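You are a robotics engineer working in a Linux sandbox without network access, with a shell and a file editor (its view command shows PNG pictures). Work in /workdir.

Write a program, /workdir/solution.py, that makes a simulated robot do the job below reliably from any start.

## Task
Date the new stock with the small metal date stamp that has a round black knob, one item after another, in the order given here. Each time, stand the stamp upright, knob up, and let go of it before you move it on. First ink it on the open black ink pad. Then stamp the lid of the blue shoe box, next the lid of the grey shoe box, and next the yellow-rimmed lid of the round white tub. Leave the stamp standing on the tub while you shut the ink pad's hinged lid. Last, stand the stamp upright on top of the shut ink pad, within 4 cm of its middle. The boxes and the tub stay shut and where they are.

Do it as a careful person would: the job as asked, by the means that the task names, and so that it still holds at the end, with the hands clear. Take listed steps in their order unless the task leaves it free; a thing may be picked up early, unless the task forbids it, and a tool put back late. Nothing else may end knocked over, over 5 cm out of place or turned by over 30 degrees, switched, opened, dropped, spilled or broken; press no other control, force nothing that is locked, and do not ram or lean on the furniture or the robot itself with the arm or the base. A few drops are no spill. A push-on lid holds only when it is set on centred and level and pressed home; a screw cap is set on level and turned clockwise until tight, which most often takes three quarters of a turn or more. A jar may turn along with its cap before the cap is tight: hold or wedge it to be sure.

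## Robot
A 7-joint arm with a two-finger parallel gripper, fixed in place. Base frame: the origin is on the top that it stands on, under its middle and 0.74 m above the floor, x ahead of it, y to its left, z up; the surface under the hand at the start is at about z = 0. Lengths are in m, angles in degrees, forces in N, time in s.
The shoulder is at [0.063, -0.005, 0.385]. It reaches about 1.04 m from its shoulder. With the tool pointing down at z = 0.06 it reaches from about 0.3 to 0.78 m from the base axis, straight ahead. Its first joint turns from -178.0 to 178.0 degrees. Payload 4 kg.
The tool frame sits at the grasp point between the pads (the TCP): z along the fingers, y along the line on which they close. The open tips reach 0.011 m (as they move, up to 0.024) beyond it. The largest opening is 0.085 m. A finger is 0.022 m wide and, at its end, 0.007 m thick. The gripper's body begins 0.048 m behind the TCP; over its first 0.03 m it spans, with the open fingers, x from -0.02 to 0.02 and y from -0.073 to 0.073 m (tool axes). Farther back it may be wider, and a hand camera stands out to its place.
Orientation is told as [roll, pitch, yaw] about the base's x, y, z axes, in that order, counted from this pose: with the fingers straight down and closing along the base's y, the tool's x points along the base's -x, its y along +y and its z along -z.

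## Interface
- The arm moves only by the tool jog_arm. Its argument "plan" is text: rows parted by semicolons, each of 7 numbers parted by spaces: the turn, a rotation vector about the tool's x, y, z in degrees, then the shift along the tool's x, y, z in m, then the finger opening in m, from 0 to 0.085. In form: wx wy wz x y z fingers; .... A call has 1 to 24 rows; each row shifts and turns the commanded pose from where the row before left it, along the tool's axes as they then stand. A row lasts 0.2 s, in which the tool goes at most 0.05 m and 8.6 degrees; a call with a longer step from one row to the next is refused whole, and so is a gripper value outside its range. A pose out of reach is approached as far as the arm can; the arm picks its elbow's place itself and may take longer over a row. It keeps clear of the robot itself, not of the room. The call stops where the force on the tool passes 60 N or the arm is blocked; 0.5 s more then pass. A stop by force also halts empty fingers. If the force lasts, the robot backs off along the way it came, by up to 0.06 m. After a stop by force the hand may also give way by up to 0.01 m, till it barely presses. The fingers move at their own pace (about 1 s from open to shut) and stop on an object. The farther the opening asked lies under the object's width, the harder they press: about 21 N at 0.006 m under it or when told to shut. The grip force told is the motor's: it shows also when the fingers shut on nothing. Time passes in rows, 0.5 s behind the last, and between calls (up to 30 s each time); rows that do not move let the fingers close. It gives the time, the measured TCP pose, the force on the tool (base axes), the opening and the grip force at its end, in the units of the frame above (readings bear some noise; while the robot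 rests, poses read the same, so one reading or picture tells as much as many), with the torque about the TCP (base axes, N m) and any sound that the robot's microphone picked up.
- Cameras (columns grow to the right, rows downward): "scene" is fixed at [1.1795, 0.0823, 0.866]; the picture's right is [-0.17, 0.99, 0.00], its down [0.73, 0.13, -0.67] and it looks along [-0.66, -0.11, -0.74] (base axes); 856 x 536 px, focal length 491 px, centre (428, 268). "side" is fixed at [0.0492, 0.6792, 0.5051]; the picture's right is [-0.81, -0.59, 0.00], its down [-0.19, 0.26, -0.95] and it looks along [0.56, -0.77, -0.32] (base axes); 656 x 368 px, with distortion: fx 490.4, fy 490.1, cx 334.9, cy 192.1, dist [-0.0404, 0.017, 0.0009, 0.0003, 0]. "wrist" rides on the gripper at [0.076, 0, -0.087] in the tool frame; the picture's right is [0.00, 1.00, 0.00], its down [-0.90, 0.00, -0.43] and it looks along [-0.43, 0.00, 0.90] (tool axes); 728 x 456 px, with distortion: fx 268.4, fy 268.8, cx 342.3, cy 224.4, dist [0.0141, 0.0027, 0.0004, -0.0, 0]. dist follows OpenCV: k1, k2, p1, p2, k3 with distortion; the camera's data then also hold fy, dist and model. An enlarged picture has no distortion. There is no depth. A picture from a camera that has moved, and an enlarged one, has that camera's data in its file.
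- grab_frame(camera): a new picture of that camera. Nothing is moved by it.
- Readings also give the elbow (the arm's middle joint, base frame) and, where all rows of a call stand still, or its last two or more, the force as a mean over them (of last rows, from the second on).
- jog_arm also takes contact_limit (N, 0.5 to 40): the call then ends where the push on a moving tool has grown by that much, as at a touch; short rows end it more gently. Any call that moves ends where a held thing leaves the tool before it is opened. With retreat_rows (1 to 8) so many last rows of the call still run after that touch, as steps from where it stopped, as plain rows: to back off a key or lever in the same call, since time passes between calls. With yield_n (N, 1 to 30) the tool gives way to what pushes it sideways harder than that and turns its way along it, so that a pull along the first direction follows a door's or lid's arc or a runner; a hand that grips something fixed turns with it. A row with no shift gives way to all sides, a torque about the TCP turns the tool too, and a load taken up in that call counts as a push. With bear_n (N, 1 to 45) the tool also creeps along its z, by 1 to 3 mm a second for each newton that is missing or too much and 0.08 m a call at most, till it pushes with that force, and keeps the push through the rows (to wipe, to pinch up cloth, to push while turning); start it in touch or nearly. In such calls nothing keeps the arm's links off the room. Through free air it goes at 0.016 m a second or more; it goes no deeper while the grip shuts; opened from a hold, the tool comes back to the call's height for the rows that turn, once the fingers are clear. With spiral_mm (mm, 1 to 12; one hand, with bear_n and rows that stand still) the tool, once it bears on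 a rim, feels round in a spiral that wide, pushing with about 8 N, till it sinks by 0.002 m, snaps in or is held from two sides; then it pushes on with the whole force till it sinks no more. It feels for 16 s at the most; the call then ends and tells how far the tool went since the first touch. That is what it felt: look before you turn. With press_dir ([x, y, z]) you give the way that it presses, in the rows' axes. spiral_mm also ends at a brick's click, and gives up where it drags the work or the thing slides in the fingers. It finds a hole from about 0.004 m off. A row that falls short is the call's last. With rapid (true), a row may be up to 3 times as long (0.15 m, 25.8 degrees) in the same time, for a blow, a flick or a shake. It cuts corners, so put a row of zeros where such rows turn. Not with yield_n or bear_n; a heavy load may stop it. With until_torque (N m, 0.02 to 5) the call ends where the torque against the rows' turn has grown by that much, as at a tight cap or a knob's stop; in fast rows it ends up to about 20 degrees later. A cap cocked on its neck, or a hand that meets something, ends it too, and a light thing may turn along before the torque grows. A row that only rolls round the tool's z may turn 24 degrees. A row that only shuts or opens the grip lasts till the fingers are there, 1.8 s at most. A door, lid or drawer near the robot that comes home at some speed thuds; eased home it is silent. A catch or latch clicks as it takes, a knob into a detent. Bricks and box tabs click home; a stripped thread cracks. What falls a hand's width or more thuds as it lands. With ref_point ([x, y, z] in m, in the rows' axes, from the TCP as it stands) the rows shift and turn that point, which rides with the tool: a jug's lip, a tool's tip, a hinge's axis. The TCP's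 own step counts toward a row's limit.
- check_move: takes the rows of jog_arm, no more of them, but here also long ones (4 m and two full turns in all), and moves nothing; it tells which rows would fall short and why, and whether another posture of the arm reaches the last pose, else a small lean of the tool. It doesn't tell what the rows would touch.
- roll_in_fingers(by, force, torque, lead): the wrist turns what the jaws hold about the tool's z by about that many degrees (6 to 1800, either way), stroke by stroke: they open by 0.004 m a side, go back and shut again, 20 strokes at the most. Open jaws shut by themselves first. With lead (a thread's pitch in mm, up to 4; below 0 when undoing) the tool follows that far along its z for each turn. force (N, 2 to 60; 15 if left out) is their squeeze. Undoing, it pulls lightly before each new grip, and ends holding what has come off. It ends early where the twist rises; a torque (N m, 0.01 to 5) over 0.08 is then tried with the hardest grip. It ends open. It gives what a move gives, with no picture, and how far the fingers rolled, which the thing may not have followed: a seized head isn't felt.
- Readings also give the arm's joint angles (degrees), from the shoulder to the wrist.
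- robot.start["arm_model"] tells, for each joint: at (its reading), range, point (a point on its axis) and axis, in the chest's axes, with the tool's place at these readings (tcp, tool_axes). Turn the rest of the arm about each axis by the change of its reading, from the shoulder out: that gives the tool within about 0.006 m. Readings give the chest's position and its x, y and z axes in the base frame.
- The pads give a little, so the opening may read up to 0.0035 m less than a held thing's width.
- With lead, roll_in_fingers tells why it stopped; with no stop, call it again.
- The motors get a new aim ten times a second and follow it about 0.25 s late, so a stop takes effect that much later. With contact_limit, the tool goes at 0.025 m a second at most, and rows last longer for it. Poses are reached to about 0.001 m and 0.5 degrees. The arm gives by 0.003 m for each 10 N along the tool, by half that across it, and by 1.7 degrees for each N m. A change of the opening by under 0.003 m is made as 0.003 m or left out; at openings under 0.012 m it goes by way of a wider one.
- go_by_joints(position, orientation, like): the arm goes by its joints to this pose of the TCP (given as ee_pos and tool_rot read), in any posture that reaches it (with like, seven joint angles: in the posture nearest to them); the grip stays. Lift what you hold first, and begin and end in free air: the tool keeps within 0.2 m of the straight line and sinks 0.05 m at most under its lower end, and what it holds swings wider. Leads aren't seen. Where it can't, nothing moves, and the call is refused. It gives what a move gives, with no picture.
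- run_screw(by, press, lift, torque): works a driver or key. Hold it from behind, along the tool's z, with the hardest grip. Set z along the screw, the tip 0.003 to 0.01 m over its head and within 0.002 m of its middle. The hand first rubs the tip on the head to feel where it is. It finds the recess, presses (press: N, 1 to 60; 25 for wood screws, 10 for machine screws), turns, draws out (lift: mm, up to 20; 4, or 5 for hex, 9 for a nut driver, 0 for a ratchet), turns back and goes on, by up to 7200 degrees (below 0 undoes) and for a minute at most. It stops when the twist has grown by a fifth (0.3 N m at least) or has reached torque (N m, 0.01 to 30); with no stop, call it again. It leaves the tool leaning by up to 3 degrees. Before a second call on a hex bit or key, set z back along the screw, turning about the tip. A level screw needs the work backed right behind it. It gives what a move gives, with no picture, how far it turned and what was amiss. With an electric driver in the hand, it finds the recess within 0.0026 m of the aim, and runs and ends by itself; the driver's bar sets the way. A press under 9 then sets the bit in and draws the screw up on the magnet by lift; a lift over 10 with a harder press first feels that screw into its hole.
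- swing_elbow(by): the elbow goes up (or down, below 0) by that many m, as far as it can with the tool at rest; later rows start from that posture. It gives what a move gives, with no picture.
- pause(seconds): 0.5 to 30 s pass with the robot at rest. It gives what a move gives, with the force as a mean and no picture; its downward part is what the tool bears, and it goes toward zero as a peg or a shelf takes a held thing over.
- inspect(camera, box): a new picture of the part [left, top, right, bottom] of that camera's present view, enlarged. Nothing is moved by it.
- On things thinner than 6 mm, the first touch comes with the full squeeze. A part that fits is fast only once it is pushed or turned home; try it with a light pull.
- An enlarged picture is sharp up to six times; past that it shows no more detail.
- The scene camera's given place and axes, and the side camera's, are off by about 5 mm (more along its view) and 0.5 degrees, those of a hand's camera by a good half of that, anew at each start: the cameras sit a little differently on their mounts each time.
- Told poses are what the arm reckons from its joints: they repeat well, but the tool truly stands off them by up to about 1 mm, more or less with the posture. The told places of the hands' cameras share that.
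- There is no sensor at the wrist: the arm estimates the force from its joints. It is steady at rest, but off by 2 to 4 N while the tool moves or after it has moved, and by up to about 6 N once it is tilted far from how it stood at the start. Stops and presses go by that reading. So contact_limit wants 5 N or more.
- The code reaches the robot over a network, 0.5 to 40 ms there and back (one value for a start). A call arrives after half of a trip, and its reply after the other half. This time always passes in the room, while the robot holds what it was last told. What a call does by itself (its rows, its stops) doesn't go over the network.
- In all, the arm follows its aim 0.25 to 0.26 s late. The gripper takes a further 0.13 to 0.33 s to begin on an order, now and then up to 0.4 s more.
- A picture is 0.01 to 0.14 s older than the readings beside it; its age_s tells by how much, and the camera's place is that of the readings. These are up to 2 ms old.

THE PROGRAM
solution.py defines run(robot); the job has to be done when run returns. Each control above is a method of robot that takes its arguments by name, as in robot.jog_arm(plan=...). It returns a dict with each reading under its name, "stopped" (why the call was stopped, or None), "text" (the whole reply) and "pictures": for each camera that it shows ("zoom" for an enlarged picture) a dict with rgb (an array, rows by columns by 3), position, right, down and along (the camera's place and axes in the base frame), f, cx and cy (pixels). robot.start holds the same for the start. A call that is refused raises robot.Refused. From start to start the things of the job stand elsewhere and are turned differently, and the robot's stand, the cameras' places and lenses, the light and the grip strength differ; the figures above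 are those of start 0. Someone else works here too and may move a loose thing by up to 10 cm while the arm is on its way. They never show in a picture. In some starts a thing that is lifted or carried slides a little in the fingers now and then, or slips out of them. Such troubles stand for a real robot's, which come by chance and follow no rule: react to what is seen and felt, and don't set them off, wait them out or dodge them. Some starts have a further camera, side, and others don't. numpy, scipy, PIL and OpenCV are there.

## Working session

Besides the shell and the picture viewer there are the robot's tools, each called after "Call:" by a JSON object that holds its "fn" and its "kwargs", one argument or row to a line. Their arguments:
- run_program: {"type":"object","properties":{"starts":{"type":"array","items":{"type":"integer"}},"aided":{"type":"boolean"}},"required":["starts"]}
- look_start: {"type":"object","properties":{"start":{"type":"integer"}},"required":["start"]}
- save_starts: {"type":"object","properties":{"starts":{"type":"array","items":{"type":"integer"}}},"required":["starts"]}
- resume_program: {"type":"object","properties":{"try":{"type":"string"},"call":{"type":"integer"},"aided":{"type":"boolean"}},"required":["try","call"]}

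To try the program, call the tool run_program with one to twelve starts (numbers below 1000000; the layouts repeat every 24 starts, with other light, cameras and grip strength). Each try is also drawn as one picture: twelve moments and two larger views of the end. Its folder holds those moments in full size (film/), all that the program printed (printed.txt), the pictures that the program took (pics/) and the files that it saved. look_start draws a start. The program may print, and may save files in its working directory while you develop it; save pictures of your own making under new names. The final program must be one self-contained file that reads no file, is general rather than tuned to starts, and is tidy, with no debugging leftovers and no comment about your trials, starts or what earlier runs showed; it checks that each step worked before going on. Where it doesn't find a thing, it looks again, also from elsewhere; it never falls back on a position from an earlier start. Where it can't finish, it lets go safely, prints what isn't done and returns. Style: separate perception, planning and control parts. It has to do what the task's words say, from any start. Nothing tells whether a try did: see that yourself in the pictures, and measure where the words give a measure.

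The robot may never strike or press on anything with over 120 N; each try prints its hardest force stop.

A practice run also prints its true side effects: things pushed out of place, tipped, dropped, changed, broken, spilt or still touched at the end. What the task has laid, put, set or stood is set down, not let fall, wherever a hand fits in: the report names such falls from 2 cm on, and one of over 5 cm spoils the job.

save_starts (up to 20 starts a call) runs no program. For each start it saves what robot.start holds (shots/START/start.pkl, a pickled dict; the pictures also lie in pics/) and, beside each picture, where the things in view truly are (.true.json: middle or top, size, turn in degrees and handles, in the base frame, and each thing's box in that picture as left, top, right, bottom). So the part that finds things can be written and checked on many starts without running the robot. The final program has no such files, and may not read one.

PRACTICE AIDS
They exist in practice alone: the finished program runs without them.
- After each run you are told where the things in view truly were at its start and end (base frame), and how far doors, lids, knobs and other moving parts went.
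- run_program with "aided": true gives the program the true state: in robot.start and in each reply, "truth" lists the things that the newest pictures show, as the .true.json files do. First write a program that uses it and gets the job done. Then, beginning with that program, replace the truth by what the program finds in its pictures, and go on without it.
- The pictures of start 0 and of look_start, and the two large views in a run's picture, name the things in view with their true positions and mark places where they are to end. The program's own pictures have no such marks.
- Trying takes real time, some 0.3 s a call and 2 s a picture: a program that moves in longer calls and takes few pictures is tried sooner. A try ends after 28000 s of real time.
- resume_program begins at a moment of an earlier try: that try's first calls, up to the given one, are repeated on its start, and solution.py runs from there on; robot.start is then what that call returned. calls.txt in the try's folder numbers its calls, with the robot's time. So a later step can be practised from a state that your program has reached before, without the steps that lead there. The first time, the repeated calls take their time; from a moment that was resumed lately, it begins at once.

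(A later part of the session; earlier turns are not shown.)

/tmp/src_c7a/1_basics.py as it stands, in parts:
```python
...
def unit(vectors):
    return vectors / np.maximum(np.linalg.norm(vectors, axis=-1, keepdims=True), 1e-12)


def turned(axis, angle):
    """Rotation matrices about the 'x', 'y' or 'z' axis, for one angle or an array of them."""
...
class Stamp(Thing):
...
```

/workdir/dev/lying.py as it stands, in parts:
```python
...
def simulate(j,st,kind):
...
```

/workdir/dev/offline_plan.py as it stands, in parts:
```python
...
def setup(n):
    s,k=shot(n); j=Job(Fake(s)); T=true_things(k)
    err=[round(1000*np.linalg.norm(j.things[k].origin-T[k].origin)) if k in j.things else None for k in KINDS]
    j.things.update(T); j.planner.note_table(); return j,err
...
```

Call:
{"fn": "run_program", "kwargs": {
  "starts": [19,9,7,3,14,17],
  "aided": true
}}

```text
start 19: the program ran to its end; ended at 746 s after 371 calls; force stops 0; side effects: dater tipped; dater was dropped, not set down; picture: runs/019_start19/film.png
truly, at the start (base frame, m): date stamp middle [0.407, 0.165, 0.041], turned -111.0 degrees; ink pad middle [0.559, 0.024, 0.007], turned 118.0 degrees; box lid middle [0.82, -0.175, 0.102], turned 180.0 degrees; box lid middle [0.4, -0.175, 0.102], turned 180.0 degrees; lid middle [0.939, 0.041, 0.106], turned -7.0 degrees; ink pad lid middle [0.511, -0.002, 0.04], turned to 110.1 degrees (shut 0.0, open 180.0); shoe box middle [0.4, -0.175, 0.058], turned 180.0 degrees; shoe box middle [0.82, -0.175, 0.058], turned 180.0 degrees
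truly, at the end (base frame, m): date stamp middle [0.598, -0.118, 0.014], turned -136.0 degrees; ink pad middle [0.559, 0.024, 0.007], turned 118.0 degrees; box lid middle [0.82, -0.175, 0.102], turned 180.0 degrees; box lid middle [0.398, -0.176, 0.102], turned 180.0 degrees; lid middle [0.939, 0.041, 0.106], turned -7.0 degrees; ink pad lid middle [0.511, -0.002, 0.04], turned to 110.1 degrees (shut 0.0, open 180.0); shoe box middle [0.82, -0.175, 0.058], turned 180.0 degrees; shoe box middle [0.398, -0.176, 0.058], turned 180.0 degrees; soda crystals tub middle [0.939, 0.041, 0.054], turned -7.0 degrees
truly, parts that move: ink pad lid turns from 0 (shut) to 180 (open) degrees: 110.1 at the start, 110.1 to 110.1 on the way, 110.1 at the end
   found Stamp([0.844, -0.02, 0.024] yaw -20 tilt 90 dir -155 ERR [1, -1, 0] tyaw 25.0 ttilt 90) call 40
   found Stamp([0.687, -0.034, 0.031] yaw -121 tilt 104 dir -128 ERR [0, 1, -1] tyaw 51.0 ttilt 104) call 62
   found Stamp([0.726, -0.012, 0.03] yaw -178 tilt 103 dir 176 ERR [1, 1, -1] tyaw -5.0 ttilt 104) call 88
   OK Tub after 176 s call 117
   found Stamp([0.637, -0.263, 0.013] yaw -149 tilt 88 dir 121 ERR [2, -1, 0] tyaw -148.0 ttilt 88) call 146
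   found Stamp([0.614, -0.121, 0.013] yaw -136 tilt 88 dir 134 ERR [1, 0, 0] tyaw -136.0 ttilt 88) call 169
   found Stamp([0.623, -0.127, 0.013] yaw -131 tilt 88 dir 139 ERR [1, 0, 0] tyaw -131.0 ttilt 88) call 190
   found Stamp([0.626, -0.139, 0.013] yaw -134 tilt 88 dir 136 ERR [2, 0, 0] tyaw -134.0 ttilt 88) call 211
   found Stamp([0.626, -0.141, 0.013] yaw -137 tilt 88 dir 133 ERR [2, 0, 0] tyaw -137.0 ttilt 88) call 233
   found Stamp([0.626, -0.142, 0.013] yaw -135 tilt 88 dir 135 ERR [1, 0, 0] tyaw -134.0 ttilt 88) call 254
   found Stamp([0.626, -0.143, 0.013] yaw -135 tilt 88 dir 135 ERR [1, -1, 0] tyaw -134.0 ttilt 88) call 277
   found Stamp([0.627, -0.145, 0.013] yaw -136 tilt 88 dir 134 ERR [2, 0, 0] tyaw -135.0 ttilt 88) call 300
   found Stamp([0.627, -0.146, 0.013] yaw -136 tilt 88 dir 134 ERR [2, 0, 0] tyaw -135.0 ttilt 88) call 323
   found Stamp([0.627, -0.146, 0.013] yaw -136 tilt 88 dir 134 ERR [2, 0, 0] tyaw -135.0 ttilt 88) call 353
Not done: drop1, drop2, drop3 (the stamp has left the fingers).
calls 369 pics 92 clock 746.1 cpu 226 {'take_stamp': 15, 'put_stamp': 1, 'push': 12, 'find': 13, 'shut_pad': 0, 'go_home': 1}

start 9: the program ran to its end; ended at 406 s after 268 calls; force stops 0; side effects: dater tipped; dater was dropped, not set down; picture: runs/019_start9/film.png
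truly, at the start (base frame, m): date stamp middle [0.356, 0.154, 0.041], turned 137.0 degrees; ink pad middle [0.645, 0.058, 0.007], turned -102.0 degrees; box lid middle [0.82, -0.128, 0.102], turned 180.0 degrees; box lid middle [0.4, -0.128, 0.102], turned 180.0 degrees; lid middle [0.862, 0.121, 0.106], turned 81.0 degrees; ink pad lid middle [0.698, 0.046, 0.04], turned to 110.1 degrees (shut 0.0, open 180.0); shoe box middle [0.4, -0.128, 0.058], turned 180.0 degrees
truly, at the end (base frame, m): date stamp middle [0.991, 0.036, 0.014], turned -154.0 degrees; ink pad middle [0.648, 0.055, 0.007], turned -99.0 degrees; box lid middle [0.82, -0.128, 0.102], turned 180.0 degrees; box lid middle [0.4, -0.128, 0.102], turned 180.0 degrees; lid middle [0.862, 0.121, 0.106], turned 81.0 degrees; ink pad lid middle [0.719, 0.044, 0.018], turned to 154.3 degrees (shut 0.0, open 180.0)
truly, parts that move: ink pad lid turns from 0 (shut) to 180 (open) degrees: 110.1 at the start, 110.1 to 154.3 on the way, 154.3 at the end
   found Stamp([0.769, 0.059, 0.0] yaw 33 tilt 0 dir 0 ERR [-1, -1, -1] tyaw 33.0 ttilt 0) call 38
   OK Tub after 49 s call 58
MOVED 114.6 ink pad [0.645, 0.058, 0.007] [0.648, 0.055, 0.007] -102.0 -99.0
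   found Stamp([0.688, 0.08, 0.026] yaw -66 tilt 88 dir -156 ERR [0, -1, 0] tyaw 113.0 ttilt 88) call 82
   OK Tub after 60 s call 109
   found Stamp([0.971, 0.071, 0.013] yaw 27 tilt 88 dir -63 ERR [-2, -1, 0] tyaw -154.0 ttilt 88) call 135
SETBACK 140 224.3 travel_for there is no way to reach it
   found Stamp([0.971, 0.072, 0.013] yaw 27 tilt 88 dir -63 ERR [-1, 0, 0] tyaw -154.0 ttilt 88) call 149
SETBACK 154 243.9 travel_for there is no way to reach it
   found Stamp([0.971, 0.071, 0.013] yaw 27 tilt 88 dir -63 ERR [-1, -1, 0] tyaw -154.0 ttilt 88) call 163
SETBACK 168 264.0 travel_for there is no way to reach it
   found Stamp([0.971, 0.071, 0.013] yaw 27 tilt 88 dir -63 ERR [-2, -1, 0] tyaw -154.0 ttilt 88) call 177
SETBACK 182 284.2 travel_for there is no way to reach it
   found Stamp([0.971, 0.072, 0.013] yaw 27 tilt 88 dir -63 ERR [-2, 0, 0] tyaw -154.0 ttilt 88) call 191
SETBACK 196 303.9 travel_for there is no way to reach it
   found Stamp([0.971, 0.072, 0.013] yaw 27 tilt 88 dir -63 ERR [-2, -1, 0] tyaw -154.0 ttilt 88) call 205
SETBACK 210 323.6 travel_for there is no way to reach it
   found Stamp([0.971, 0.071, 0.013] yaw 27 tilt 88 dir -63 ERR [-1, -1, 0] tyaw -154.0 ttilt 88) call 219
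SETBACK 224 343.6 travel_for there is no way to reach it
   found Stamp([0.971, 0.072, 0.013] yaw 27 tilt 88 dir -63 ERR [-2, -1, 0] tyaw -154.0 ttilt 88) call 233
SETBACK 238 363.9 travel_for there is no way to reach it
   found Stamp([0.971, 0.071, 0.013] yaw 27 tilt 88 dir -63 ERR [-2, -1, 0] tyaw -154.0 ttilt 88) call 247
SETBACK 252 384.2 travel_for there is no way to reach it
   found Stamp([0.971, 0.071, 0.013] yaw 27 tilt 88 dir -63 ERR [-2, -1, 0] tyaw -154.0 ttilt 88) call 261
SETBACK 266 404.9 travel_for there is no way to reach it
Not done: drop2, drop3 (there is no way to reach it).
calls 267 pics 81 clock 406.3 cpu 84 {'take_stamp': 15, 'put_stamp': 2, 'push': 0, 'find': 12, 'shut_pad': 0, 'go_home': 11}

start 7: the program ran to its end; ended at 223 s after 140 calls; force stops 0; side effects: dater tipped; dater was dropped, not set down; picture: runs/019_start7/film.png
truly, at the start (base frame, m): date stamp middle [0.564, 0.419, 0.041], turned -131.0 degrees; ink pad middle [0.552, 0.07, 0.007], turned -3.0 degrees; box lid middle [0.294, -0.17, 0.102], turned 90.0 degrees; box lid middle [0.294, 0.25, 0.102], turned 90.0 degrees; lid middle [0.481, -0.089, 0.106], turned -23.0 degrees; ink pad lid middle [0.555, 0.124, 0.04], turned to 110.1 degrees (shut 0.0, open 180.0); green-striped trainer middle [0.07, 0.618, 0.447], turned 180.0 degrees; shoe box middle [0.294, 0.25, 0.058], turned 90.0 degrees; trail shoe middle [0.062, 0.619, 0.278], turned -179.0 degrees; green-striped trainer middle [0.069, 0.731, 0.446], turned 179.0 degrees; knit trainer middle [0.055, 0.628, 0.623], turned -178.0 degrees; trail shoe middle [0.06, 0.731, 0.277], turned 179.0 degrees; mesh trainer middle [0.062, 0.629, 0.101], turned -179.0 degrees
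truly, at the end (base frame, m): date stamp middle [0.278, 0.042, 0.014], turned -156.0 degrees; ink pad middle [0.552, 0.07, 0.007], turned -3.0 degrees; box lid middle [0.294, -0.17, 0.102], turned 90.0 degrees; box lid middle [0.294, 0.251, 0.102], turned 90.0 degrees; lid middle [0.481, -0.089, 0.106], turned -23.0 degrees; ink pad lid middle [0.555, 0.124, 0.04], turned to 110.1 degrees (shut 0.0, open 180.0); soda crystals tub middle [0.481, -0.089, 0.054], turned -23.0 degrees
truly, parts that move: ink pad lid turns from 0 (shut) to 180 (open) degrees: 110.1 at the start, 110.1 to 110.1 on the way, 110.1 at the end
   found Stamp([0.262, 0.079, 0.013] yaw 23 tilt 88 dir -67 ERR [-1, -1, 0] tyaw -156.0 ttilt 88) call 39
SETBACK 43 72.3 travel_for there is no way to reach it
   found Stamp([0.262, 0.078, 0.013] yaw 23 tilt 88 dir -67 ERR [0, -1, 0] tyaw -156.0 ttilt 88) call 51
SETBACK 55 91.4 travel_for there is no way to reach it
   found Stamp([0.262, 0.078, 0.013] yaw 23 tilt 88 dir -67 ERR [0, -1, 0] tyaw -156.0 ttilt 88) call 63
SETBACK 67 111.2 travel_for there is no way to reach it
   found Stamp([0.262, 0.078, 0.013] yaw 23 tilt 88 dir -67 ERR [0, -1, 0] tyaw -156.0 ttilt 88) call 75
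SETBACK 79 130.1 travel_for there is no way to reach it
   found Stamp([0.261, 0.078, 0.013] yaw 23 tilt 88 dir -67 ERR [-1, -1, 0] tyaw -156.0 ttilt 88) call 87
SETBACK 91 148.5 travel_for there is no way to reach it
   found Stamp([0.261, 0.078, 0.013] yaw 23 tilt 88 dir -67 ERR [-1, -1, 0] tyaw -156.0 ttilt 88) call 99
SETBACK 103 166.8 travel_for there is no way to reach it
   found Stamp([0.261, 0.078, 0.013] yaw 23 tilt 88 dir -67 ERR [-1, -1, 0] tyaw -156.0 ttilt 88) call 111
SETBACK 115 184.6 travel_for there is no way to reach it
   found Stamp([0.261, 0.078, 0.013] yaw 23 tilt 88 dir -67 ERR [-1, -1, 0] tyaw -156.0 ttilt 88) call 123
SETBACK 127 202.5 travel_for there is no way to reach it
   found Stamp([0.261, 0.078, 0.013] yaw 23 tilt 88 dir -67 ERR [0, -1, 0] tyaw -156.0 ttilt 88) call 135
SETBACK 139 221.4 travel_for there is no way to reach it
Not done: drop0, drop1, drop2, drop3 (there is no way to reach it).
calls 140 pics 56 clock 222.7 cpu 93 {'take_stamp': 11, 'put_stamp': 0, 'push': 0, 'find': 9, 'shut_pad': 0, 'go_home': 10}

start 3: the program ran to its end; ended at 675 s after 384 calls; force stops 0; side effects: dater was dropped, not set down; picture: runs/019_start3/film.png
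truly, at the start (base frame, m): date stamp middle [0.344, 0.186, 0.041], turned 44.0 degrees; ink pad middle [0.454, -0.007, 0.007], turned -152.0 degrees; box lid middle [0.77, -0.271, 0.102], turned 180.0 degrees; box lid middle [0.35, -0.271, 0.102], turned 180.0 degrees; lid middle [0.874, 0.107, 0.106], turned -64.0 degrees; ink pad lid middle [0.479, -0.055, 0.04], turned to 110.1 degrees (shut 0.0, open 180.0); shoe box middle [0.35, -0.271, 0.058], turned 180.0 degrees; trail shoe middle [-0.019, -0.338, 0.278], turned -89.0 degrees; green-striped trainer middle [-0.018, -0.33, 0.447], turned -90.0 degrees; mesh trainer middle [-0.029, -0.338, 0.101], turned -89.0 degrees; knit trainer middle [-0.029, -0.345, 0.623], turned -88.0 degrees
truly, at the end (base frame, m): date stamp middle [0.351, -0.272, 0.16], turned 167.0 degrees; ink pad middle [0.454, -0.007, 0.007], turned -152.0 degrees; box lid middle [0.776, -0.271, 0.102], turned 180.0 degrees; box lid middle [0.35, -0.271, 0.102], turned 180.0 degrees; lid middle [0.874, 0.107, 0.106], turned -64.0 degrees; ink pad lid middle [0.48, -0.055, 0.04], turned to 110.2 degrees (shut 0.0, open 180.0); shoe box middle [0.35, -0.271, 0.058], turned 180.0 degrees; trail shoe middle [-0.019, -0.338, 0.278], turned -89.0 degrees; green-striped trainer middle [-0.018, -0.33, 0.447], turned -90.0 degrees
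truly, parts that move: ink pad lid turns from 0 (shut) to 180 (open) degrees: 110.1 at the start, 110.1 to 110.2 on the way, 110.2 at the end
   found Stamp([0.504, -0.26, 0.12] yaw 6 tilt 0 dir 0 ERR [1, -1, -1] tyaw 8.0 ttilt 2) call 37
   OK GreyBox after 48 s call 61
   found Stamp([0.641, 0.109, 0.024] yaw -84 tilt 90 dir 141 ERR [2, 0, 0] tyaw 141.0 ttilt 90) call 84
   OK Pad after 92 s call 123
   found Stamp([0.682, 0.076, 0.013] yaw 147 tilt 88 dir 57 ERR [1, -1, 0] tyaw 147.0 ttilt 88) call 149
   OK Pad after 84 s call 187
MOVED 327.6 box0 [0.77, -0.271, 0.102] [0.774, -0.27, 0.102] 180.0 179.0
   found Stamp([0.559, -0.279, 0.015] yaw -170 tilt 55 dir 35 ERR [2, -3, -4] tyaw 9.0 ttilt 59) call 217
SETBACK 221 371.8 travel_for there is no way to reach it
   found Stamp([0.559, -0.279, 0.017] yaw -171 tilt 54 dir 37 ERR [1, -2, -1] tyaw 9.0 ttilt 59) call 228
SETBACK 231 390.8 travel_for there is no way to reach it
   found Stamp([0.557, -0.277, 0.016] yaw -172 tilt 55 dir 34 ERR [0, -2, -2] tyaw 9.0 ttilt 59) call 251
SETBACK 256 440.5 travel_for there is no way to reach it
   found Stamp([0.559, -0.279, 0.017] yaw -171 tilt 54 dir 37 ERR [1, -2, -1] tyaw 9.0 ttilt 59) call 263
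SETBACK 266 459.1 travel_for there is no way to reach it
   found Stamp([0.556, -0.277, 0.016] yaw -172 tilt 55 dir 34 ERR [0, -2, -3] tyaw 9.0 ttilt 59) call 275
   found Stamp([0.559, -0.282, 0.015] yaw -151 tilt 52 dir 31 ERR [1, -1, -1] tyaw 31.0 ttilt 56) call 298
SETBACK 302 526.7 travel_for there is no way to reach it
   found Stamp([0.559, -0.282, 0.015] yaw -150 tilt 52 dir 31 ERR [1, -1, 0] tyaw 31.0 ttilt 56) call 309
SETBACK 314 550.7 travel_for there is no way to reach it
   found Stamp([0.559, -0.282, 0.015] yaw -150 tilt 52 dir 31 ERR [0, -2, 0] tyaw 31.0 ttilt 56) call 321
SETBACK 326 574.1 travel_for there is no way to reach it
   found Stamp([0.558, -0.283, 0.019] yaw -152 tilt 58 dir 31 ERR [1, -1, 1] tyaw 31.0 ttilt 56) call 334
   found Stamp([0.557, -0.093, 0.013] yaw 109 tilt 88 dir 19 ERR [0, -1, 0] tyaw -71.0 ttilt 88) call 356
   OK GreyBox after 347 s call 383
calls 384 pics 118 clock 675.2 cpu 156 {'take_stamp': 18, 'put_stamp': 4, 'push': 2, 'find': 15, 'shut_pad': 0, 'go_home': 8}

start 14: the program ran to its end; ended at 485 s after 301 calls; force stops 0; side effects: dater was dropped, not set down; picture: runs/019_start14/film.png
truly, at the start (base frame, m): date stamp middle [0.427, 0.024, 0.041], turned -45.0 degrees; ink pad middle [0.679, 0.143, 0.007], turned 13.0 degrees; box lid middle [0.82, -0.139, 0.102], turned 180.0 degrees; box lid middle [0.4, -0.139, 0.102], turned 180.0 degrees; lid middle [0.86, 0.06, 0.106], turned 30.0 degrees; ink pad lid middle [0.667, 0.196, 0.04], turned to 110.1 degrees (shut 0.0, open 180.0); green-striped trainer middle [0.032, -0.331, 0.447], turned -90.0 degrees; trail shoe middle [0.031, -0.338, 0.278], turned -89.0 degrees; shoe box middle [0.4, -0.139, 0.058], turned 180.0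 degrees
truly, at the end (base frame, m): date stamp middle [0.583, -0.157, 0.041], turned -88.0 degrees; ink pad middle [0.679, 0.143, 0.007], turned 13.0 degrees; box lid middle [0.82, -0.139, 0.102], turned 180.0 degrees; box lid middle [0.4, -0.139, 0.102], turned 180.0 degrees; lid middle [0.86, 0.06, 0.106], turned 30.0 degrees; ink pad lid middle [0.667, 0.196, 0.04], turned to 110.1 degrees (shut 0.0, open 180.0)
truly, parts that move: ink pad lid turns from 0 (shut) to 180 (open) degrees: 110.1 at the start, 110.1 to 110.1 on the way, 110.1 at the end
   found Stamp([0.743, 0.036, 0.024] yaw 22 tilt 90 dir -113 ERR [-2, -4, 2] tyaw 65.0 ttilt 104) call 36
   OK Pad after 132 s call 103
   found Stamp([0.687, -0.135, 0.133] yaw -21 tilt 88 dir -111 ERR [0, 1, 0] tyaw -21.0 ttilt 88) call 129
   OK GreyBox after 49 s call 152
   found Stamp([0.583, -0.156, 0.0] yaw 92 tilt 0 dir 0 ERR [0, 1, -1] tyaw -88.0 ttilt 0) call 179
SETBACK 183 302.4 travel_for there is no way to reach it
   found Stamp([0.583, -0.156, 0.0] yaw 92 tilt 0 dir 0 ERR [0, 1, -1] tyaw -88.0 ttilt 0) call 192
SETBACK 196 322.6 travel_for there is no way to reach it
   found Stamp([0.583, -0.156, 0.0] yaw 92 tilt 0 dir 0 ERR [0, 1, -1] tyaw -88.0 ttilt 0) call 205
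SETBACK 209 343.1 travel_for there is no way to reach it
   found Stamp([0.583, -0.156, 0.0] yaw 92 tilt 0 dir 0 ERR [0, 1, -1] tyaw -88.0 ttilt 0) call 218
SETBACK 222 363.4 travel_for there is no way to reach it
   found Stamp([0.583, -0.156, 0.0] yaw 92 tilt 0 dir 0 ERR [0, 1, -1] tyaw -88.0 ttilt 0) call 231
SETBACK 235 383.8 travel_for there is no way to reach it
   found Stamp([0.583, -0.156, 0.0] yaw 92 tilt 0 dir 0 ERR [0, 1, -1] tyaw -88.0 ttilt 0) call 244
SETBACK 248 404.6 travel_for there is no way to reach it
   found Stamp([0.584, -0.156, 0.0] yaw 92 tilt 0 dir 0 ERR [1, 1, -1] tyaw -88.0 ttilt 0) call 257
SETBACK 261 424.4 travel_for there is no way to reach it
   found Stamp([0.583, -0.156, 0.0] yaw 92 tilt 0 dir 0 ERR [0, 1, -1] tyaw -88.0 ttilt 0) call 270
SETBACK 274 444.4 travel_for there is no way to reach it
   found Stamp([0.583, -0.156, 0.0] yaw 92 tilt 0 dir 0 ERR [0, 1, -1] tyaw -88.0 ttilt 0) call 283
SETBACK 287 463.9 travel_for there is no way to reach it
   found Stamp([0.584, -0.157, 0.0] yaw 92 tilt 0 dir 0 ERR [1, 0, -1] tyaw -88.0 ttilt 0) call 296
SETBACK 300 484.0 travel_for there is no way to reach it
Not done: drop2, drop3 (there is no way to reach it).
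calls 301 pics 91 clock 485.3 cpu 108 {'take_stamp': 16, 'put_stamp': 3, 'push': 0, 'find': 13, 'shut_pad': 0, 'go_home': 11}

start 17: the program ran to its end; ended at 936 s after 444 calls; force stops 0; side effects: dater tipped; dater on the floor; picture: runs/019_start17/film.png
truly, at the start (base frame, m): date stamp middle [0.384, -0.036, 0.041], turned -93.0 degrees; ink pad middle [0.419, 0.175, 0.007], turned 173.0 degrees; box lid middle [0.82, -0.197, 0.102], turned 180.0 degrees; box lid middle [0.4, -0.197, 0.102], turned 180.0 degrees; lid middle [0.873, 0.212, 0.106], turned -123.0 degrees; ink pad lid middle [0.412, 0.121, 0.04], turned to 110.1 degrees (shut 0.0, open 180.0)
truly, at the end (base frame, m): date stamp middle [0.535, 0.399, -0.726], turned -7.0 degrees; ink pad middle [0.419, 0.175, 0.007], turned 173.0 degrees; box lid middle [0.82, -0.197, 0.102], turned 180.0 degrees; box lid middle [0.4, -0.197, 0.102], turned 180.0 degrees; lid middle [0.873, 0.212, 0.106], turned -123.0 degrees; ink pad lid middle [0.412, 0.121, 0.04], turned to 110.1 degrees (shut 0.0, open 180.0); shoe box middle [0.4, -0.197, 0.058], turned 180.0 degrees; shoe box middle [0.82, -0.197, 0.058], turned 180.0 degrees
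truly, parts that move: ink pad lid turns from 0 (shut) to 180 (open) degrees: 110.1 at the start, 110.1 to 110.1 on the way, 110.1 at the end
   found Stamp([0.435, -0.163, 0.151] yaw -169 tilt 105 dir -165 ERR [2, 0, -2] tyaw 16.0 ttilt 104) call 38
SETBACK 54 102.0 travel_for the hand was stopped on its way
SETBACK 60 112.1 travel_for the hand was stopped on its way
SETBACK 66 122.3 travel_for the hand was stopped on its way
NOTE 70 129.8 ['stopped: the held thing left the tool; the commanded pose is now the measured one']
SETBACK 70 129.8 travel_for the stamp has left the fingers
   found Stamp([0.731, 0.08, 0.024] yaw -49 tilt 90 dir 176 ERR [0, 2, 0] tyaw -4.0 ttilt 90) call 81
   OK GreyBox after 152 s call 116
NOTE 126 214.4 ['heard: thud, thud', 'stopped: the held thing left the tool; the commanded pose is now the measured one']
   found Stamp([0.453, 0.105, 0.009] yaw -98 tilt 18 dir 97 ERR [-83, -282, 773] tyaw -7.0 ttilt 88) call 142
   found Stamp([0.442, 0.119, 0.026] yaw -33 tilt 53 dir -169 ERR [-125, -286, 776] tyaw -7.0 ttilt 88) call 174
   found Stamp([0.444, 0.127, 0.013] yaw 170 tilt 0 dir 0 ERR [-91, -272, 780] tyaw -7.0 ttilt 88) call 206
   found Stamp([0.463, 0.123, 0.023] yaw -22 tilt 48 dir -169 ERR [-101, -281, 777] tyaw -7.0 ttilt 88) call 252
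   found Stamp([0.432, 0.13, 0.015] yaw -11 tilt 26 dir -168 ERR [-120, -273, 778] tyaw -7.0 ttilt 88) call 313
SETBACK 443 933.0 find the stamp is nowhere to be seen
Not done: drop1, drop2, drop3 (the stamp is nowhere to be seen).
calls 444 pics 140 clock 936.3 cpu 200 {'take_stamp': 11, 'put_stamp': 5, 'push': 0, 'find': 9, 'shut_pad': 0, 'go_home': 1}
```

```bash
cd /workdir; cat dev/lg.sh dev/sl.sh; awk '/^ +[0-9]+ /{n=$1} n>=146' runs/019_start19/log.txt | grep -E '^<< travel_for.*Move' | cut -c1-200 | head -14; bash dev/sl.sh 019_start19 146 36
```

```text
# usage: lg.sh run start-pattern nlines
grep -v -E '^      (Blue|Grey|Tub|Stamp|Pad)|<< review|grab_frame|<< sight|<< still_there.*True|<< discover' runs/$1/log.txt | awk -v p="$2" 'index($0,p){f=1} f' | sed -e 's/stopped in row [0-9]*: the force on the tool changed.*/TOUCH/' -e 's/, /,/g' | cut -c1-${W:-230} | head -${3:-60}
# usage: sl.sh run fromcall n
awk -v a=$2 '/^ +[0-9]+ /{n=$1} n>=a' runs/$1/log.txt | grep -E -A4 '^>> push' | grep -E '^>> push|jog' | sed -e 's/stopped in row [0-9]*: the force on the tool changed.*/TOUCH/' -e 's/, /,/g' -e 's/ \[[-0-9,]*\] \(\[[-0-9,]*\]\)/ \1/' | cut -c1-130 | head -$3
<< travel_for(..) -> Move([0.629, -0.288, 0.041, -0.03, 5.0, 0.0] [0.0, 0.168, 0.0] False)  2.7s
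<< travel_for(..) -> Move([0.565, -0.027, 0.043, 14.497, -20.0, -20.0] [0.024, -0.042, 0.0] False)  16.0s
<< travel_for(..) -> Move([0.59, -0.037, 0.04, -0.034, -5.0, -40.0] [0.012, -0.046, 0.0] False)  14.0s
<< travel_for(..) -> Move([0.593, -0.043, 0.041, 14.894, -20.0, -40.0] [0.012, -0.046, 0.0] False)  12.0s
<< travel_for(..) -> Move([0.591, -0.046, 0.042, 14.936, -5.0, -20.0] [0.012, -0.046, 0.0] False)  13.3s
<< travel_for(..) -> Move([0.591, -0.049, 0.043, 44.848, -20.0, -20.0] [0.012, -0.046, 0.0] False)  12.5s
<< travel_for(..) -> Move([0.595, -0.044, 0.041, -75.012, 45.0, -20.0] [0.012, -0.046, 0.0] False)  12.2s
<< travel_for(..) -> Move([0.597, -0.044, 0.041, -45.223, 30.0, -40.0] [0.012, -0.046, 0.0] False)  12.5s
<< travel_for(..) -> Move([0.592, -0.042, 0.038, -90.113, 60.0, 0.0] [0.012, -0.046, 0.0] False)  12.3s
<< travel_for(..) -> Move([0.599, -0.043, 0.04, -60.115, 45.0, -40.0] [0.012, -0.046, 0.0] False)  12.5s
>> push(Move([0.629,-0.288,0.041,-0.03,5.0,0.0] [0.0,0.168,0.0] False))
   157 jog 297.2 [0.629,-0.2038,0.041] [0.2,4.8,179.7] 0.0 [0,-2,0]  
   158 jog 301.3 [0.6299,-0.1204,0.0407] [0.2,4.8,179.7] 0.0 [1,-1,1]  
   159 jog 302.2 [0.63,-0.1305,0.0406] [0.2,4.8,179.7] 0.0 [-1,-2,2]  
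   160 jog 303.9 [0.6213,-0.1299,0.1405] [0.2,4.8,179.7] 0.0 [0,-1,1]  
>> push(Move([0.565,-0.027,0.043,14.497,-20.0,-20.0] [0.024,-0.042,0.0] False))
   180 jog 348.6 [0.5844,-0.0592,0.0444] [20.1,-19.8,-165.5] 0.0 [0,0,2] TOUCH
   181 jog 349.5 [0.5785,-0.0504,0.0432] [20.1,-19.7,-165.5] 0.0 [1,1,0]  
   182 jog 351.2 [0.6007,-0.0086,0.1318] [20.0,-19.7,-165.5] 0.0 [-2,-1,0]  
>> push(Move([0.59,-0.037,0.04,-0.034,-5.0,-40.0] [0.012,-0.046,0.0] False))
   201 jog 393.0 [0.6032,-0.0816,0.0396] [40.2,-4.8,179.7] 0.0 [-2,-1,0]  
   202 jog 393.9 [0.6,-0.0725,0.0395] [40.2,-4.9,179.7] 0.0 [-2,-1,0]  
   203 jog 395.6 [0.6073,-0.0076,0.1158] [40.2,-4.8,179.7] 0.0 [-2,-1,-1]  
>> push(Move([0.593,-0.043,0.041,14.894,-20.0,-40.0] [0.012,-0.046,0.0] False))
   222 jog 436.6 [0.6047,-0.0876,0.0419] [40.1,-20.3,-165.2] 0.0 [-1,1,-1]  
   223 jog 437.6 [0.6014,-0.0777,0.0422] [40.1,-20.3,-165.1] 0.0 [0,-2,0]  
   224 jog 439.3 [0.6106,-0.0087,0.1142] [40.1,-20.3,-165.1] 0.0 [-1,1,0]  
>> push(Move([0.591,-0.046,0.042,14.936,-5.0,-20.0] [0.012,-0.046,0.0] False))
   243 jog 481.1 [0.6033,-0.0911,0.0423] [19.9,-5.2,-165.0] 0.0 [-1,-1,0]  
   244 jog 482.0 [0.6004,-0.0825,0.0424] [19.9,-5.2,-165.0] 0.0 [-2,-2,1]  
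   245 jog 483.7 [0.6004,-0.0465,0.1361] [19.9,-5.1,-165.4] 0.0 [-2,0,-1]  
>> push(Move([0.591,-0.049,0.043,44.848,-20.0,-20.0] [0.012,-0.046,0.0] False))
   265 jog 526.0 [0.6015,-0.0952,0.0431] [20.0,-20.0,-135.5] 0.0 [-2,0,0]  
   266 jog 526.9 [0.5992,-0.0858,0.043] [20.1,-20.0,-135.5] 0.0 [0,-1,0]  
   267 jog 528.6 [0.5971,-0.0383,0.1315] [20.0,-20.0,-135.5] 0.0 [2,-1,-1]  
>> push(Move([0.595,-0.044,0.041,-75.012,45.0,-20.0] [0.012,-0.046,0.0] False))
   289 jog 577.1 [0.6062,-0.0916,0.0404] [20.3,44.8,105.3] 0.0 [0,0,0]  
   290 jog 578.0 [0.6035,-0.0817,0.0407] [20.2,44.8,105.3] 0.0 [-1,0,0]  
   291 jog 579.7 [0.6191,-0.009,0.1078] [20.2,44.8,105.3] 0.0 [-3,-1,-1]  
>> push(Move([0.597,-0.044,0.041,-45.223,30.0,-40.0] [0.012,-0.046,0.0] False))
   312 jog 627.2 [0.6083,-0.0895,0.0417] [40.1,30.0,134.9] 0.0 [0,2,0]  
   313 jog 628.1 [0.606,-0.0792,0.0408] [40.0,30.0,134.9] 0.0 [0,0,0]  
   314 jog 629.9 [0.6242,-0.0073,0.108] [39.9,29.9,134.9] 0.0 [-1,1,-1]  
>> push(Move([0.592,-0.042,0.038,-90.113,60.0,0.0] [0.012,-0.046,0.0] False))
   336 jog 678.0 [0.6034,-0.089,0.0369] [-0.3,60.1,89.8] 0.0 [-1,1,0]  
   337 jog 678.9 [0.6014,-0.0792,0.0374] [-0.3,60.1,89.8] 0.0 [-1,0,0]  
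```

```bash
cd /workdir; awk '/^ +[0-9]+ /{n=$1} n>=38 && n<=72' runs/019_start17/log.txt | grep -v "^      " | sed -e 's/, /,/g' | cut -c1-230
```

```text
   38 inspect {'camera': 'wrist','box': [231,66,452,287]}
<< measure(Stamp([0.43,-0.162,0.144] yaw -28 tilt 90 dir -163)) -> [0.761,Stamp([0.435,-0.163,0.151] yaw -169 tilt 105 dir -165 ERR [2,0,-2] tyaw 16.0 ttilt 104)]  2.2s
<< examine -> [0.761,Stamp([0.435,-0.163,0.151] yaw -169 tilt 105 dir -165 ERR [2,0,-2] tyaw 16.0 ttilt 104)]  2.2s
<< find -> None  6.4s
   39 grab_frame {'camera': 'scene'}
<< review(scene) -> .. 
   40 jog 72.5 [0.3749,-0.1249,0.2452] [0.1,20.0,79.0] 0.0524 [-4,19,0,122,29,45,-119] [0,1,0]  
   41 go_ 77.7 [0.3822,-0.1356,0.2452] [10.6,9.2,118.0] 0.0524 [-11,20,0,118,19,46,-66] [0,0,-1]  
   42 go_ 81.0 [0.3965,-0.149,0.2496] [7.1,-0.9,155.8] 0.0524 [-18,21,0,114,9,47,-12] [-1,1,0]  
   43 go_ 84.4 [0.4167,-0.1679,0.2581] [0.0,-0.2,-164.9] 0.0524 [-26,22,-1,109,1,49,40] [0,0,1]  
<< travel_for(..) -> Move([0.417,-0.168,0.158,15.179,0.0,0.0] Hold(height=0.02,width=0.025,opening=0.04) False)  1.7s
   44 inspect {'camera': 'wrist','box': [249,154,435,340]}
<< measure(Stamp([0.435,-0.163,0.151] yaw -169 tilt 105 dir -165)) -> [0.487,Stamp([0.434,-0.161,0.151] yaw -168 tilt 105 dir -164 ERR [0,1,-2] tyaw 16.0 ttilt 104)]  2.0s
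<< sight(Stamp) -> True  2.0s
<< still_there(Stamp) -> True  2.0s
   45 jog 87.5 [0.4167,-0.1678,0.259] [0.0,-0.2,-165.0] 0.0404 [-26,22,-1,109,1,49,40] [0,0,0]  
   46 jog 89.0 [0.4152,-0.1672,0.1977] [-0.2,0.2,-164.4] 0.0404 [-27,28,-2,114,1,38,40] [0,0,1]  
   47 jog 91.3 [0.4143,-0.1659,0.1587] [0.2,0.3,-165.0] 0.0404 [-26,33,-1,116,1,30,39] [-1,1,0]  
   48 jog 92.7 [0.4148,-0.1656,0.1591] [0.3,0.1,-165.0] 0.026 [-26,33,-1,116,1,31,39] [0,1,0]  
   49 jog 93.7 [0.4151,-0.1663,0.1639] [0.3,0.1,-165.0] 0.026 [-26,32,-1,116,1,32,39] [-1,1,-1]  
<< take_stamp -> None  10.4s
>> put_stamp(GreyBox)
   50 jog 95.1 [0.4148,-0.1658,0.206] [0.3,0.1,-165.0] 0.026 [-26,27,-1,114,1,39,39] [0,1,0]  
   51 go_ 96.7 [0.5505,-0.0473,0.2066] [0.3,0.2,-145.6] 0.026 [-6,37,-1,94,1,49,39] [0,0,0]  
   52 go_ 99.0 [0.6198,0.1401,0.2059] [0.2,0.0,-125.8] 0.026 [14,47,-1,74,1,60,40] [0,0,0]  
   53 jog 100.7 [0.6293,0.1488,0.0904] [0.5,1.8,-126.0] 0.0264 [13,57,-2,77,1,45,39] [3,8,26]  
   54 pau 102.0 [0.629,0.1483,0.09] [0.5,1.6,-126.0] 0.026 [13,57,-2,77,1,45,39] [3,8,25]  
<< travel_for RAISED Setback('the hand was stopped on its way')
<< put_stamp RAISED Setback('the hand was stopped on its way')
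>> recover()
   55 jog 105.1 [0.6215,0.1406,0.1101] [-0.2,0.1,-126.2] 0.026 [13,55,-2,77,1,48,39] [0,0,-1]  
   56 pau 106.4 [0.6214,0.1405,0.1101] [-0.1,0.1,-126.2] 0.026 [13,55,-2,77,1,48,39] [0,0,-1]  
   57 jog 108.0 [0.6283,0.1486,0.1304] [0.3,1.6,-126.1] 0.026 [13,53,-2,76,1,49,39] [-1,1,-1]  
<< recover -> None  0.0s
>> put_stamp(GreyBox)
   58 go_ 109.9 [0.6202,0.1399,0.0999] [0.0,0.2,-106.0] 0.026 [13,56,-1,77,1,47,60] [0,0,0]  
   59 jog 110.8 [0.6275,0.1523,0.0898] [0.8,1.2,-105.7] 0.026 [14,57,-1,76,1,45,59] [2,11,22]  
   60 pau 112.1 [0.6271,0.1514,0.0885] [0.7,1.1,-105.7] 0.026 [14,57,-1,77,1,45,59] [2,10,21]  
<< travel_for RAISED Setback('the hand was stopped on its way')
<< put_stamp RAISED Setback('the hand was stopped on its way')
>> recover()
   61 jog 114.4 [0.6205,0.1409,0.1109] [-0.2,-0.2,-106.0] 0.026 [14,55,-1,76,1,49,59] [0,-1,-1]  
   62 pau 115.7 [0.6206,0.1409,0.111] [-0.2,-0.2,-106.0] 0.026 [14,55,-1,77,1,49,59] [0,-1,-1]  
   63 jog 117.3 [0.6272,0.1511,0.1288] [0.7,1.0,-105.6] 0.026 [14,53,-2,76,1,50,59] [0,0,-1]  
<< recover -> None  0.0s
>> put_stamp(GreyBox)
   64 go_ 120.1 [0.6999,0.0797,0.1004] [-0.1,0.1,-152.5] 0.026 [7,63,0,58,0,58,21] [-1,1,0]  
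   65 jog 121.0 [0.7071,0.0837,0.0834] [0.3,0.8,-153.0] 0.026 [7,65,0,57,0,57,20] [5,3,13]  
   66 pau 122.3 [0.7067,0.0837,0.0823] [0.3,0.7,-152.9] 0.026 [7,65,0,57,0,57,20] [5,2,13]  
<< travel_for RAISED Setback('the hand was stopped on its way')
<< put_stamp RAISED Setback('the hand was stopped on its way')
>> recover()
   67 jog 124.6 [0.7,0.0807,0.1111] [0.1,-0.2,-153.0] 0.026 [7,63,0,57,0,60,20] [0,1,0]  
   68 pau 125.9 [0.6999,0.0807,0.1108] [0.1,-0.2,-153.0] 0.026 [7,63,0,57,0,60,20] [0,1,0]  
   69 jog 127.2 [0.7076,0.0832,0.1221] [0.3,0.8,-153.1] 0.026 [7,62,0,56,0,61,20] [-1,0,0]  
<< recover -> None  0.0s
>> put_stamp(GreyBox)
   70 go_ 129.8 [0.7008,0.0802,0.1028] [0.1,0.1,172.9] 0.0 [7,63,0,58,0,59,-14] [0,1,1] the held thing left the tool; the commanded pose is now the measured one ['stopped: the held thing left the tool; the commanded pose is now th
<< travel_for RAISED Setback('the stamp has left the fingers')
<< put_stamp RAISED Setback('the stamp has left the fingers')
>> recover()
   71 jog 131.3 [0.7008,0.0802,0.1027] [0.1,0.2,172.9] 0.04 [7,63,0,58,0,59,-14] [0,1,0]  
   72 pau 133.3 [0.7008,0.0802,0.1027] [0.1,0.2,172.9] 0.04 [7,63,0,58,0,59,-14] [0,1,0]  
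```

View /workdir/runs/019_start17/film.png

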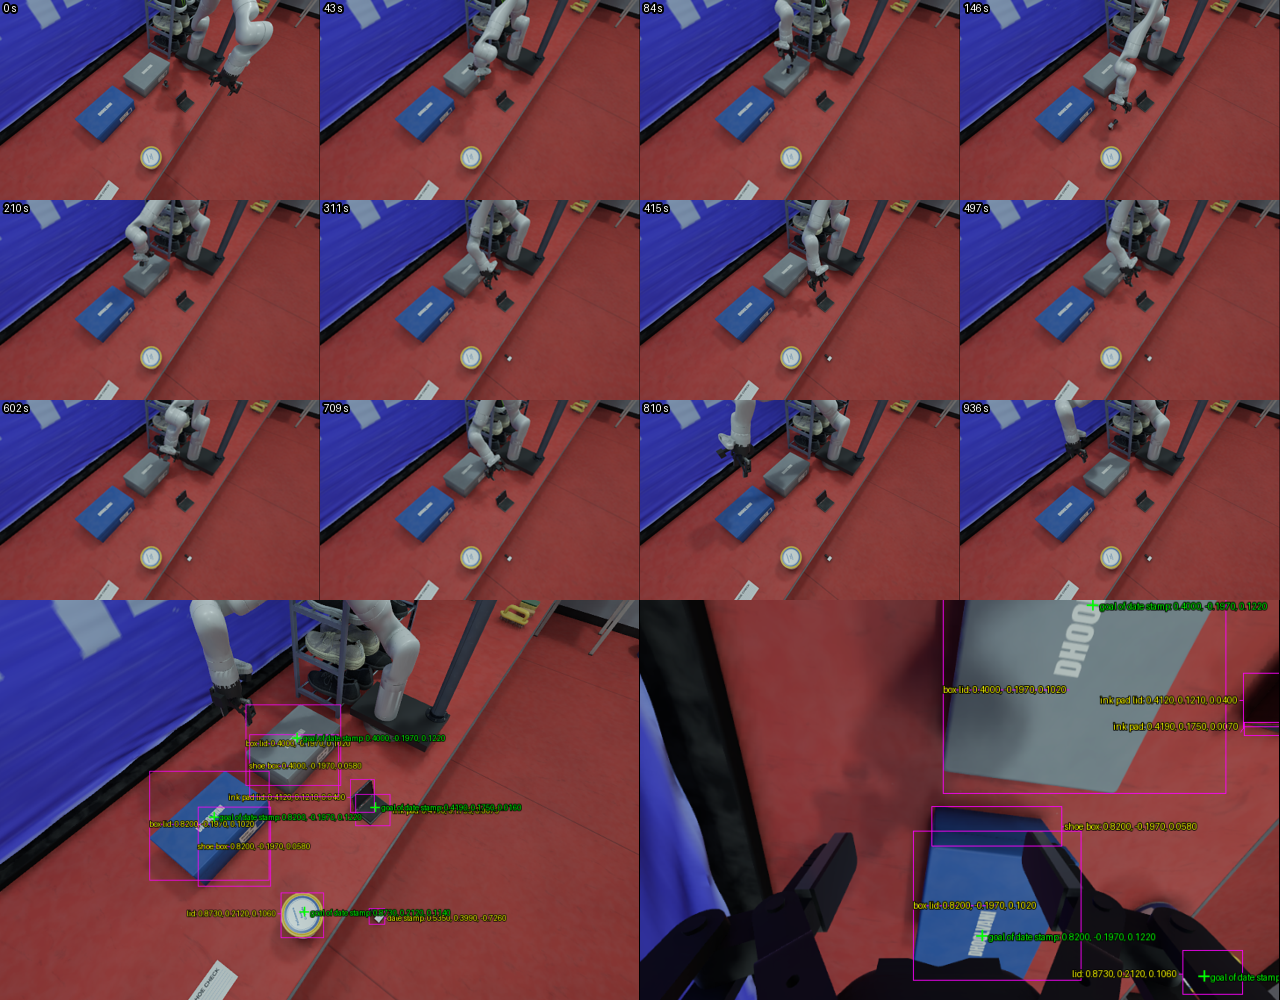

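```bash
cd /workdir; cat > solution.py <<'EOF'
import cv2
def run(robot):
    for c,box in (('wrist',None),('scene',[380,200,620,360])):
        r=robot.inspect(camera=c,box=box) if box else robot.grab_frame(camera=c)
        for k,v in r['pictures'].items(): cv2.imwrite('m_%s.png'%c,v['rgb'][...,::-1])
        print([t for t in r.get('truth',[]) if t['name']=='date stamp'])
EOF
```

```text
(no output)
```

Call:
{"fn": "resume_program", "kwargs": {
  "try": "019_start17",
  "call": 52,
  "aided": true
}}

```text
start 17: the program ran to its end; ended at 99 s after 2 calls; force stops 0; side effects: dater tipped; dater is still touched; picture: runs/020_start17/film.png
truly, at the start (base frame, m): date stamp middle [0.384, -0.036, 0.041], turned -93.0 degrees; ink pad middle [0.419, 0.175, 0.007], turned 173.0 degrees; box lid middle [0.82, -0.197, 0.102], turned 180.0 degrees; box lid middle [0.4, -0.197, 0.102], turned 180.0 degrees; lid middle [0.873, 0.212, 0.106], turned -123.0 degrees; ink pad lid middle [0.412, 0.121, 0.04], turned to 110.1 degrees (shut 0.0, open 180.0)
truly, at the end (base frame, m): date stamp middle [0.617, 0.135, 0.144], turned 54.0 degrees; ink pad middle [0.419, 0.175, 0.007], turned 173.0 degrees; box lid middle [0.82, -0.197, 0.102], turned 180.0 degrees; box lid middle [0.4, -0.197, 0.102], turned 180.0 degrees; lid middle [0.873, 0.212, 0.106], turned -123.0 degrees; ink pad lid middle [0.412, 0.121, 0.04], turned to 110.1 degrees (shut 0.0, open 180.0); soda crystals tub middle [0.873, 0.212, 0.054], turned -123.0 degrees; shoe box middle [0.82, -0.197, 0.058], turned 180.0 degrees; shoe box middle [0.4, -0.197, 0.058], turned 180.0 degrees
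truly, parts that move: ink pad lid turns from 0 (shut) to 180 (open) degrees: 110.1 at the start, 110.1 to 110.1 on the way, 110.1 at the end
[{'name': 'date stamp', 'centre': [0.617, 0.135, 0.144], 'size': [0.048, 0.03, 0.081], 'yaw': 54.0, 'tilt': 147, 'foot_top_z': [0.097, 0.191]}]
[{'name': 'date stamp', 'centre': [0.617, 0.135, 0.144], 'size': [0.048, 0.03, 0.081], 'yaw': 54.0, 'tilt': 147, 'foot_top_z': [0.097, 0.191]}]
```

```bash
cd /workdir; sed -n 345,362p src/3_planning.py; for s in 14 7 3; do grep -A6 '<< review' runs/019_start$s/log.txt | tail -7 | grep -E "Box|Stamp"; done; cat dev/lying_case.py; cat > dev/case.py <<'EOF'
import sys
sys.argv=['x','-']
exec(open('dev/lying.py').read())
def lying_stamp(o,yaw,tilt,d):
    z=np.array([np.sin(np.radians(tilt))*np.cos(np.radians(d)),np.sin(np.radians(tilt))*np.sin(np.radians(d)),np.cos(np.radians(tilt))])
    x=turned('z',yaw)[:,0]; x=unit(x-z*(x@z))
    return Stamp(np.array(o,float),np.column_stack([x,np.cross(z,x),z]))
CASES={14:(14,lying_stamp([0.583,-0.156,0],92,0,0),GreyBox),7:(7,lying_stamp([0.262,0.078,0.013],23,88,-67),GreyBox),
 19:(19,lying_stamp([0.614,-0.121,0.013],-136,88,134),GreyBox),191:(19,lying_stamp([0.637,-0.263,0.013],-149,88,121),GreyBox),3:(3,lying_stamp([0.559,-0.282,0.015],-150,52,31),GreyBox),
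 9:(9,lying_stamp([0.971,0.071,0.013],27,88,-63),Tub)}
if 'ONLY' not in os.environ:
  for k,(n,st,kind) in CASES.items():
    j,_=setup(n); t0=time.time(); print(k,simulate(j,st,kind),'%.0fs'%(time.time()-t0),flush=True)
EOF
OMP_NUM_THREADS=1 python3 dev/case.py
```

```text
        if not spots:
            return np.array([np.inf]), np.zeros((1, 6))
        poses = np.vstack([self.around(spot + grip.height * UP, [grip.lean])[0]
                           for _, spot in spots])
        axes = hand_axes(poses)
        poses[:, :2] -= (axes @ grip.stamp.body)[:, :2]
        cost = (self.station_cost(poses, grip.hold.opening)
                + np.repeat([extra for extra, _ in spots], len(HEADINGS))
                + self.righting_cost(poses[:, :3] + axes @ grip.stamp.knob,
                                     direction_of(axes @ grip.stamp.axes[:, 2])))
        cost[clearance(frame_of(shifted(poses, 0.008 * UP)), grip.stamp.point(STAMP_SKIN),
                       self.solids(Stamp)) < 0.005] = np.inf
        return cost, poses

    def placings(self, grip, kind, hand):
        """Where to put the held stamp: on the target, else stood or laid at a stopover."""
        def in_order(cost, poses, on_target=False):
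            turn = np.abs(self.kinematics.swing(poses) - self.kinematics.swing(hand)) / 300.0
      BlueBox([0.825, -0.139, 0.0] yaw 0 ERR [5, 0] tyaw 180.0)
      GreyBox([0.401, -0.14, 0.0] yaw 0 ERR [1, -1] tyaw 180.0)
      Stamp([0.584, -0.157, 0.0] yaw 92 tilt 0 dir 0 ERR [1, 0, -1] tyaw -88.0 ttilt 0) 0.2s
      BlueBox([0.293, -0.173, 0.0] yaw 90 ERR [-1, -3] tyaw 90.0)
      GreyBox([0.293, 0.25, 0.0] yaw 90 ERR [-1, -1] tyaw 90.0)
      Stamp([0.261, 0.078, 0.013] yaw 23 tilt 88 dir -67 ERR [0, -1, 0] tyaw -156.0 ttilt 88) 0.2s
      BlueBox([0.778, -0.273, 0.0] yaw -1 ERR [2, -2] tyaw 180.0)
      GreyBox([0.352, -0.271, 0.0] yaw 0 ERR [2, 0] tyaw 180.0)
      Stamp([0.352, -0.27, 0.12] yaw -16 tilt 0 dir -16 ERR [1, 2, 0] tyaw 167.0 ttilt 0) 0.0s
import sys
cases=[tuple(map(int,a.split(':'))) for a in sys.argv[1:]]; sys.argv=['x','-']
exec(open('dev/lying.py').read())
ims=[]
for n,c in cases:
    j,_=setup(n); rng=np.random.default_rng(n)
    for _ in range(c+1): st,kind,lev=sample(j,rng)
    im=np.full((400,400,3),255,np.uint8); o=st.knob
    P=lambda p:(np.array([200,200])+(p[...,:2]-o[:2])*[1,-1]*800).astype(np.int32)
    for k,t in list(j.things.items())+[(None,st)]:
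        if k is Stamp: continue
        for m,f in meshes_of(t): cv2.polylines(im,[cv2.convexHull(P(f.point(m.vertices)))],True,(0,0,255) if k is None else (0,0,0),1)
    cv2.line(im,tuple(P(o).tolist()),tuple(P(SH).tolist()),(200,200,0),1)
    res=simulate(j,st,kind); cv2.putText(im,f'{n}:{c} {res}',(5,15),0,.5,(255,0,0)); ims.append(im); print(n,c,res)
while len(ims)%3: ims.append(0*ims[0])
cv2.imwrite('dev/s.png',np.vstack([np.hstack(ims[i:i+3]) for i in range(0,len(ims),3)]))
14  push22 L-20 ok 4s
7  NOPICK 3s
19  push20 L-10 ok 18s
191  push16 L10 lay L45 ok 4s
3  NOPICK 4s
9  NOPICK 1s
```

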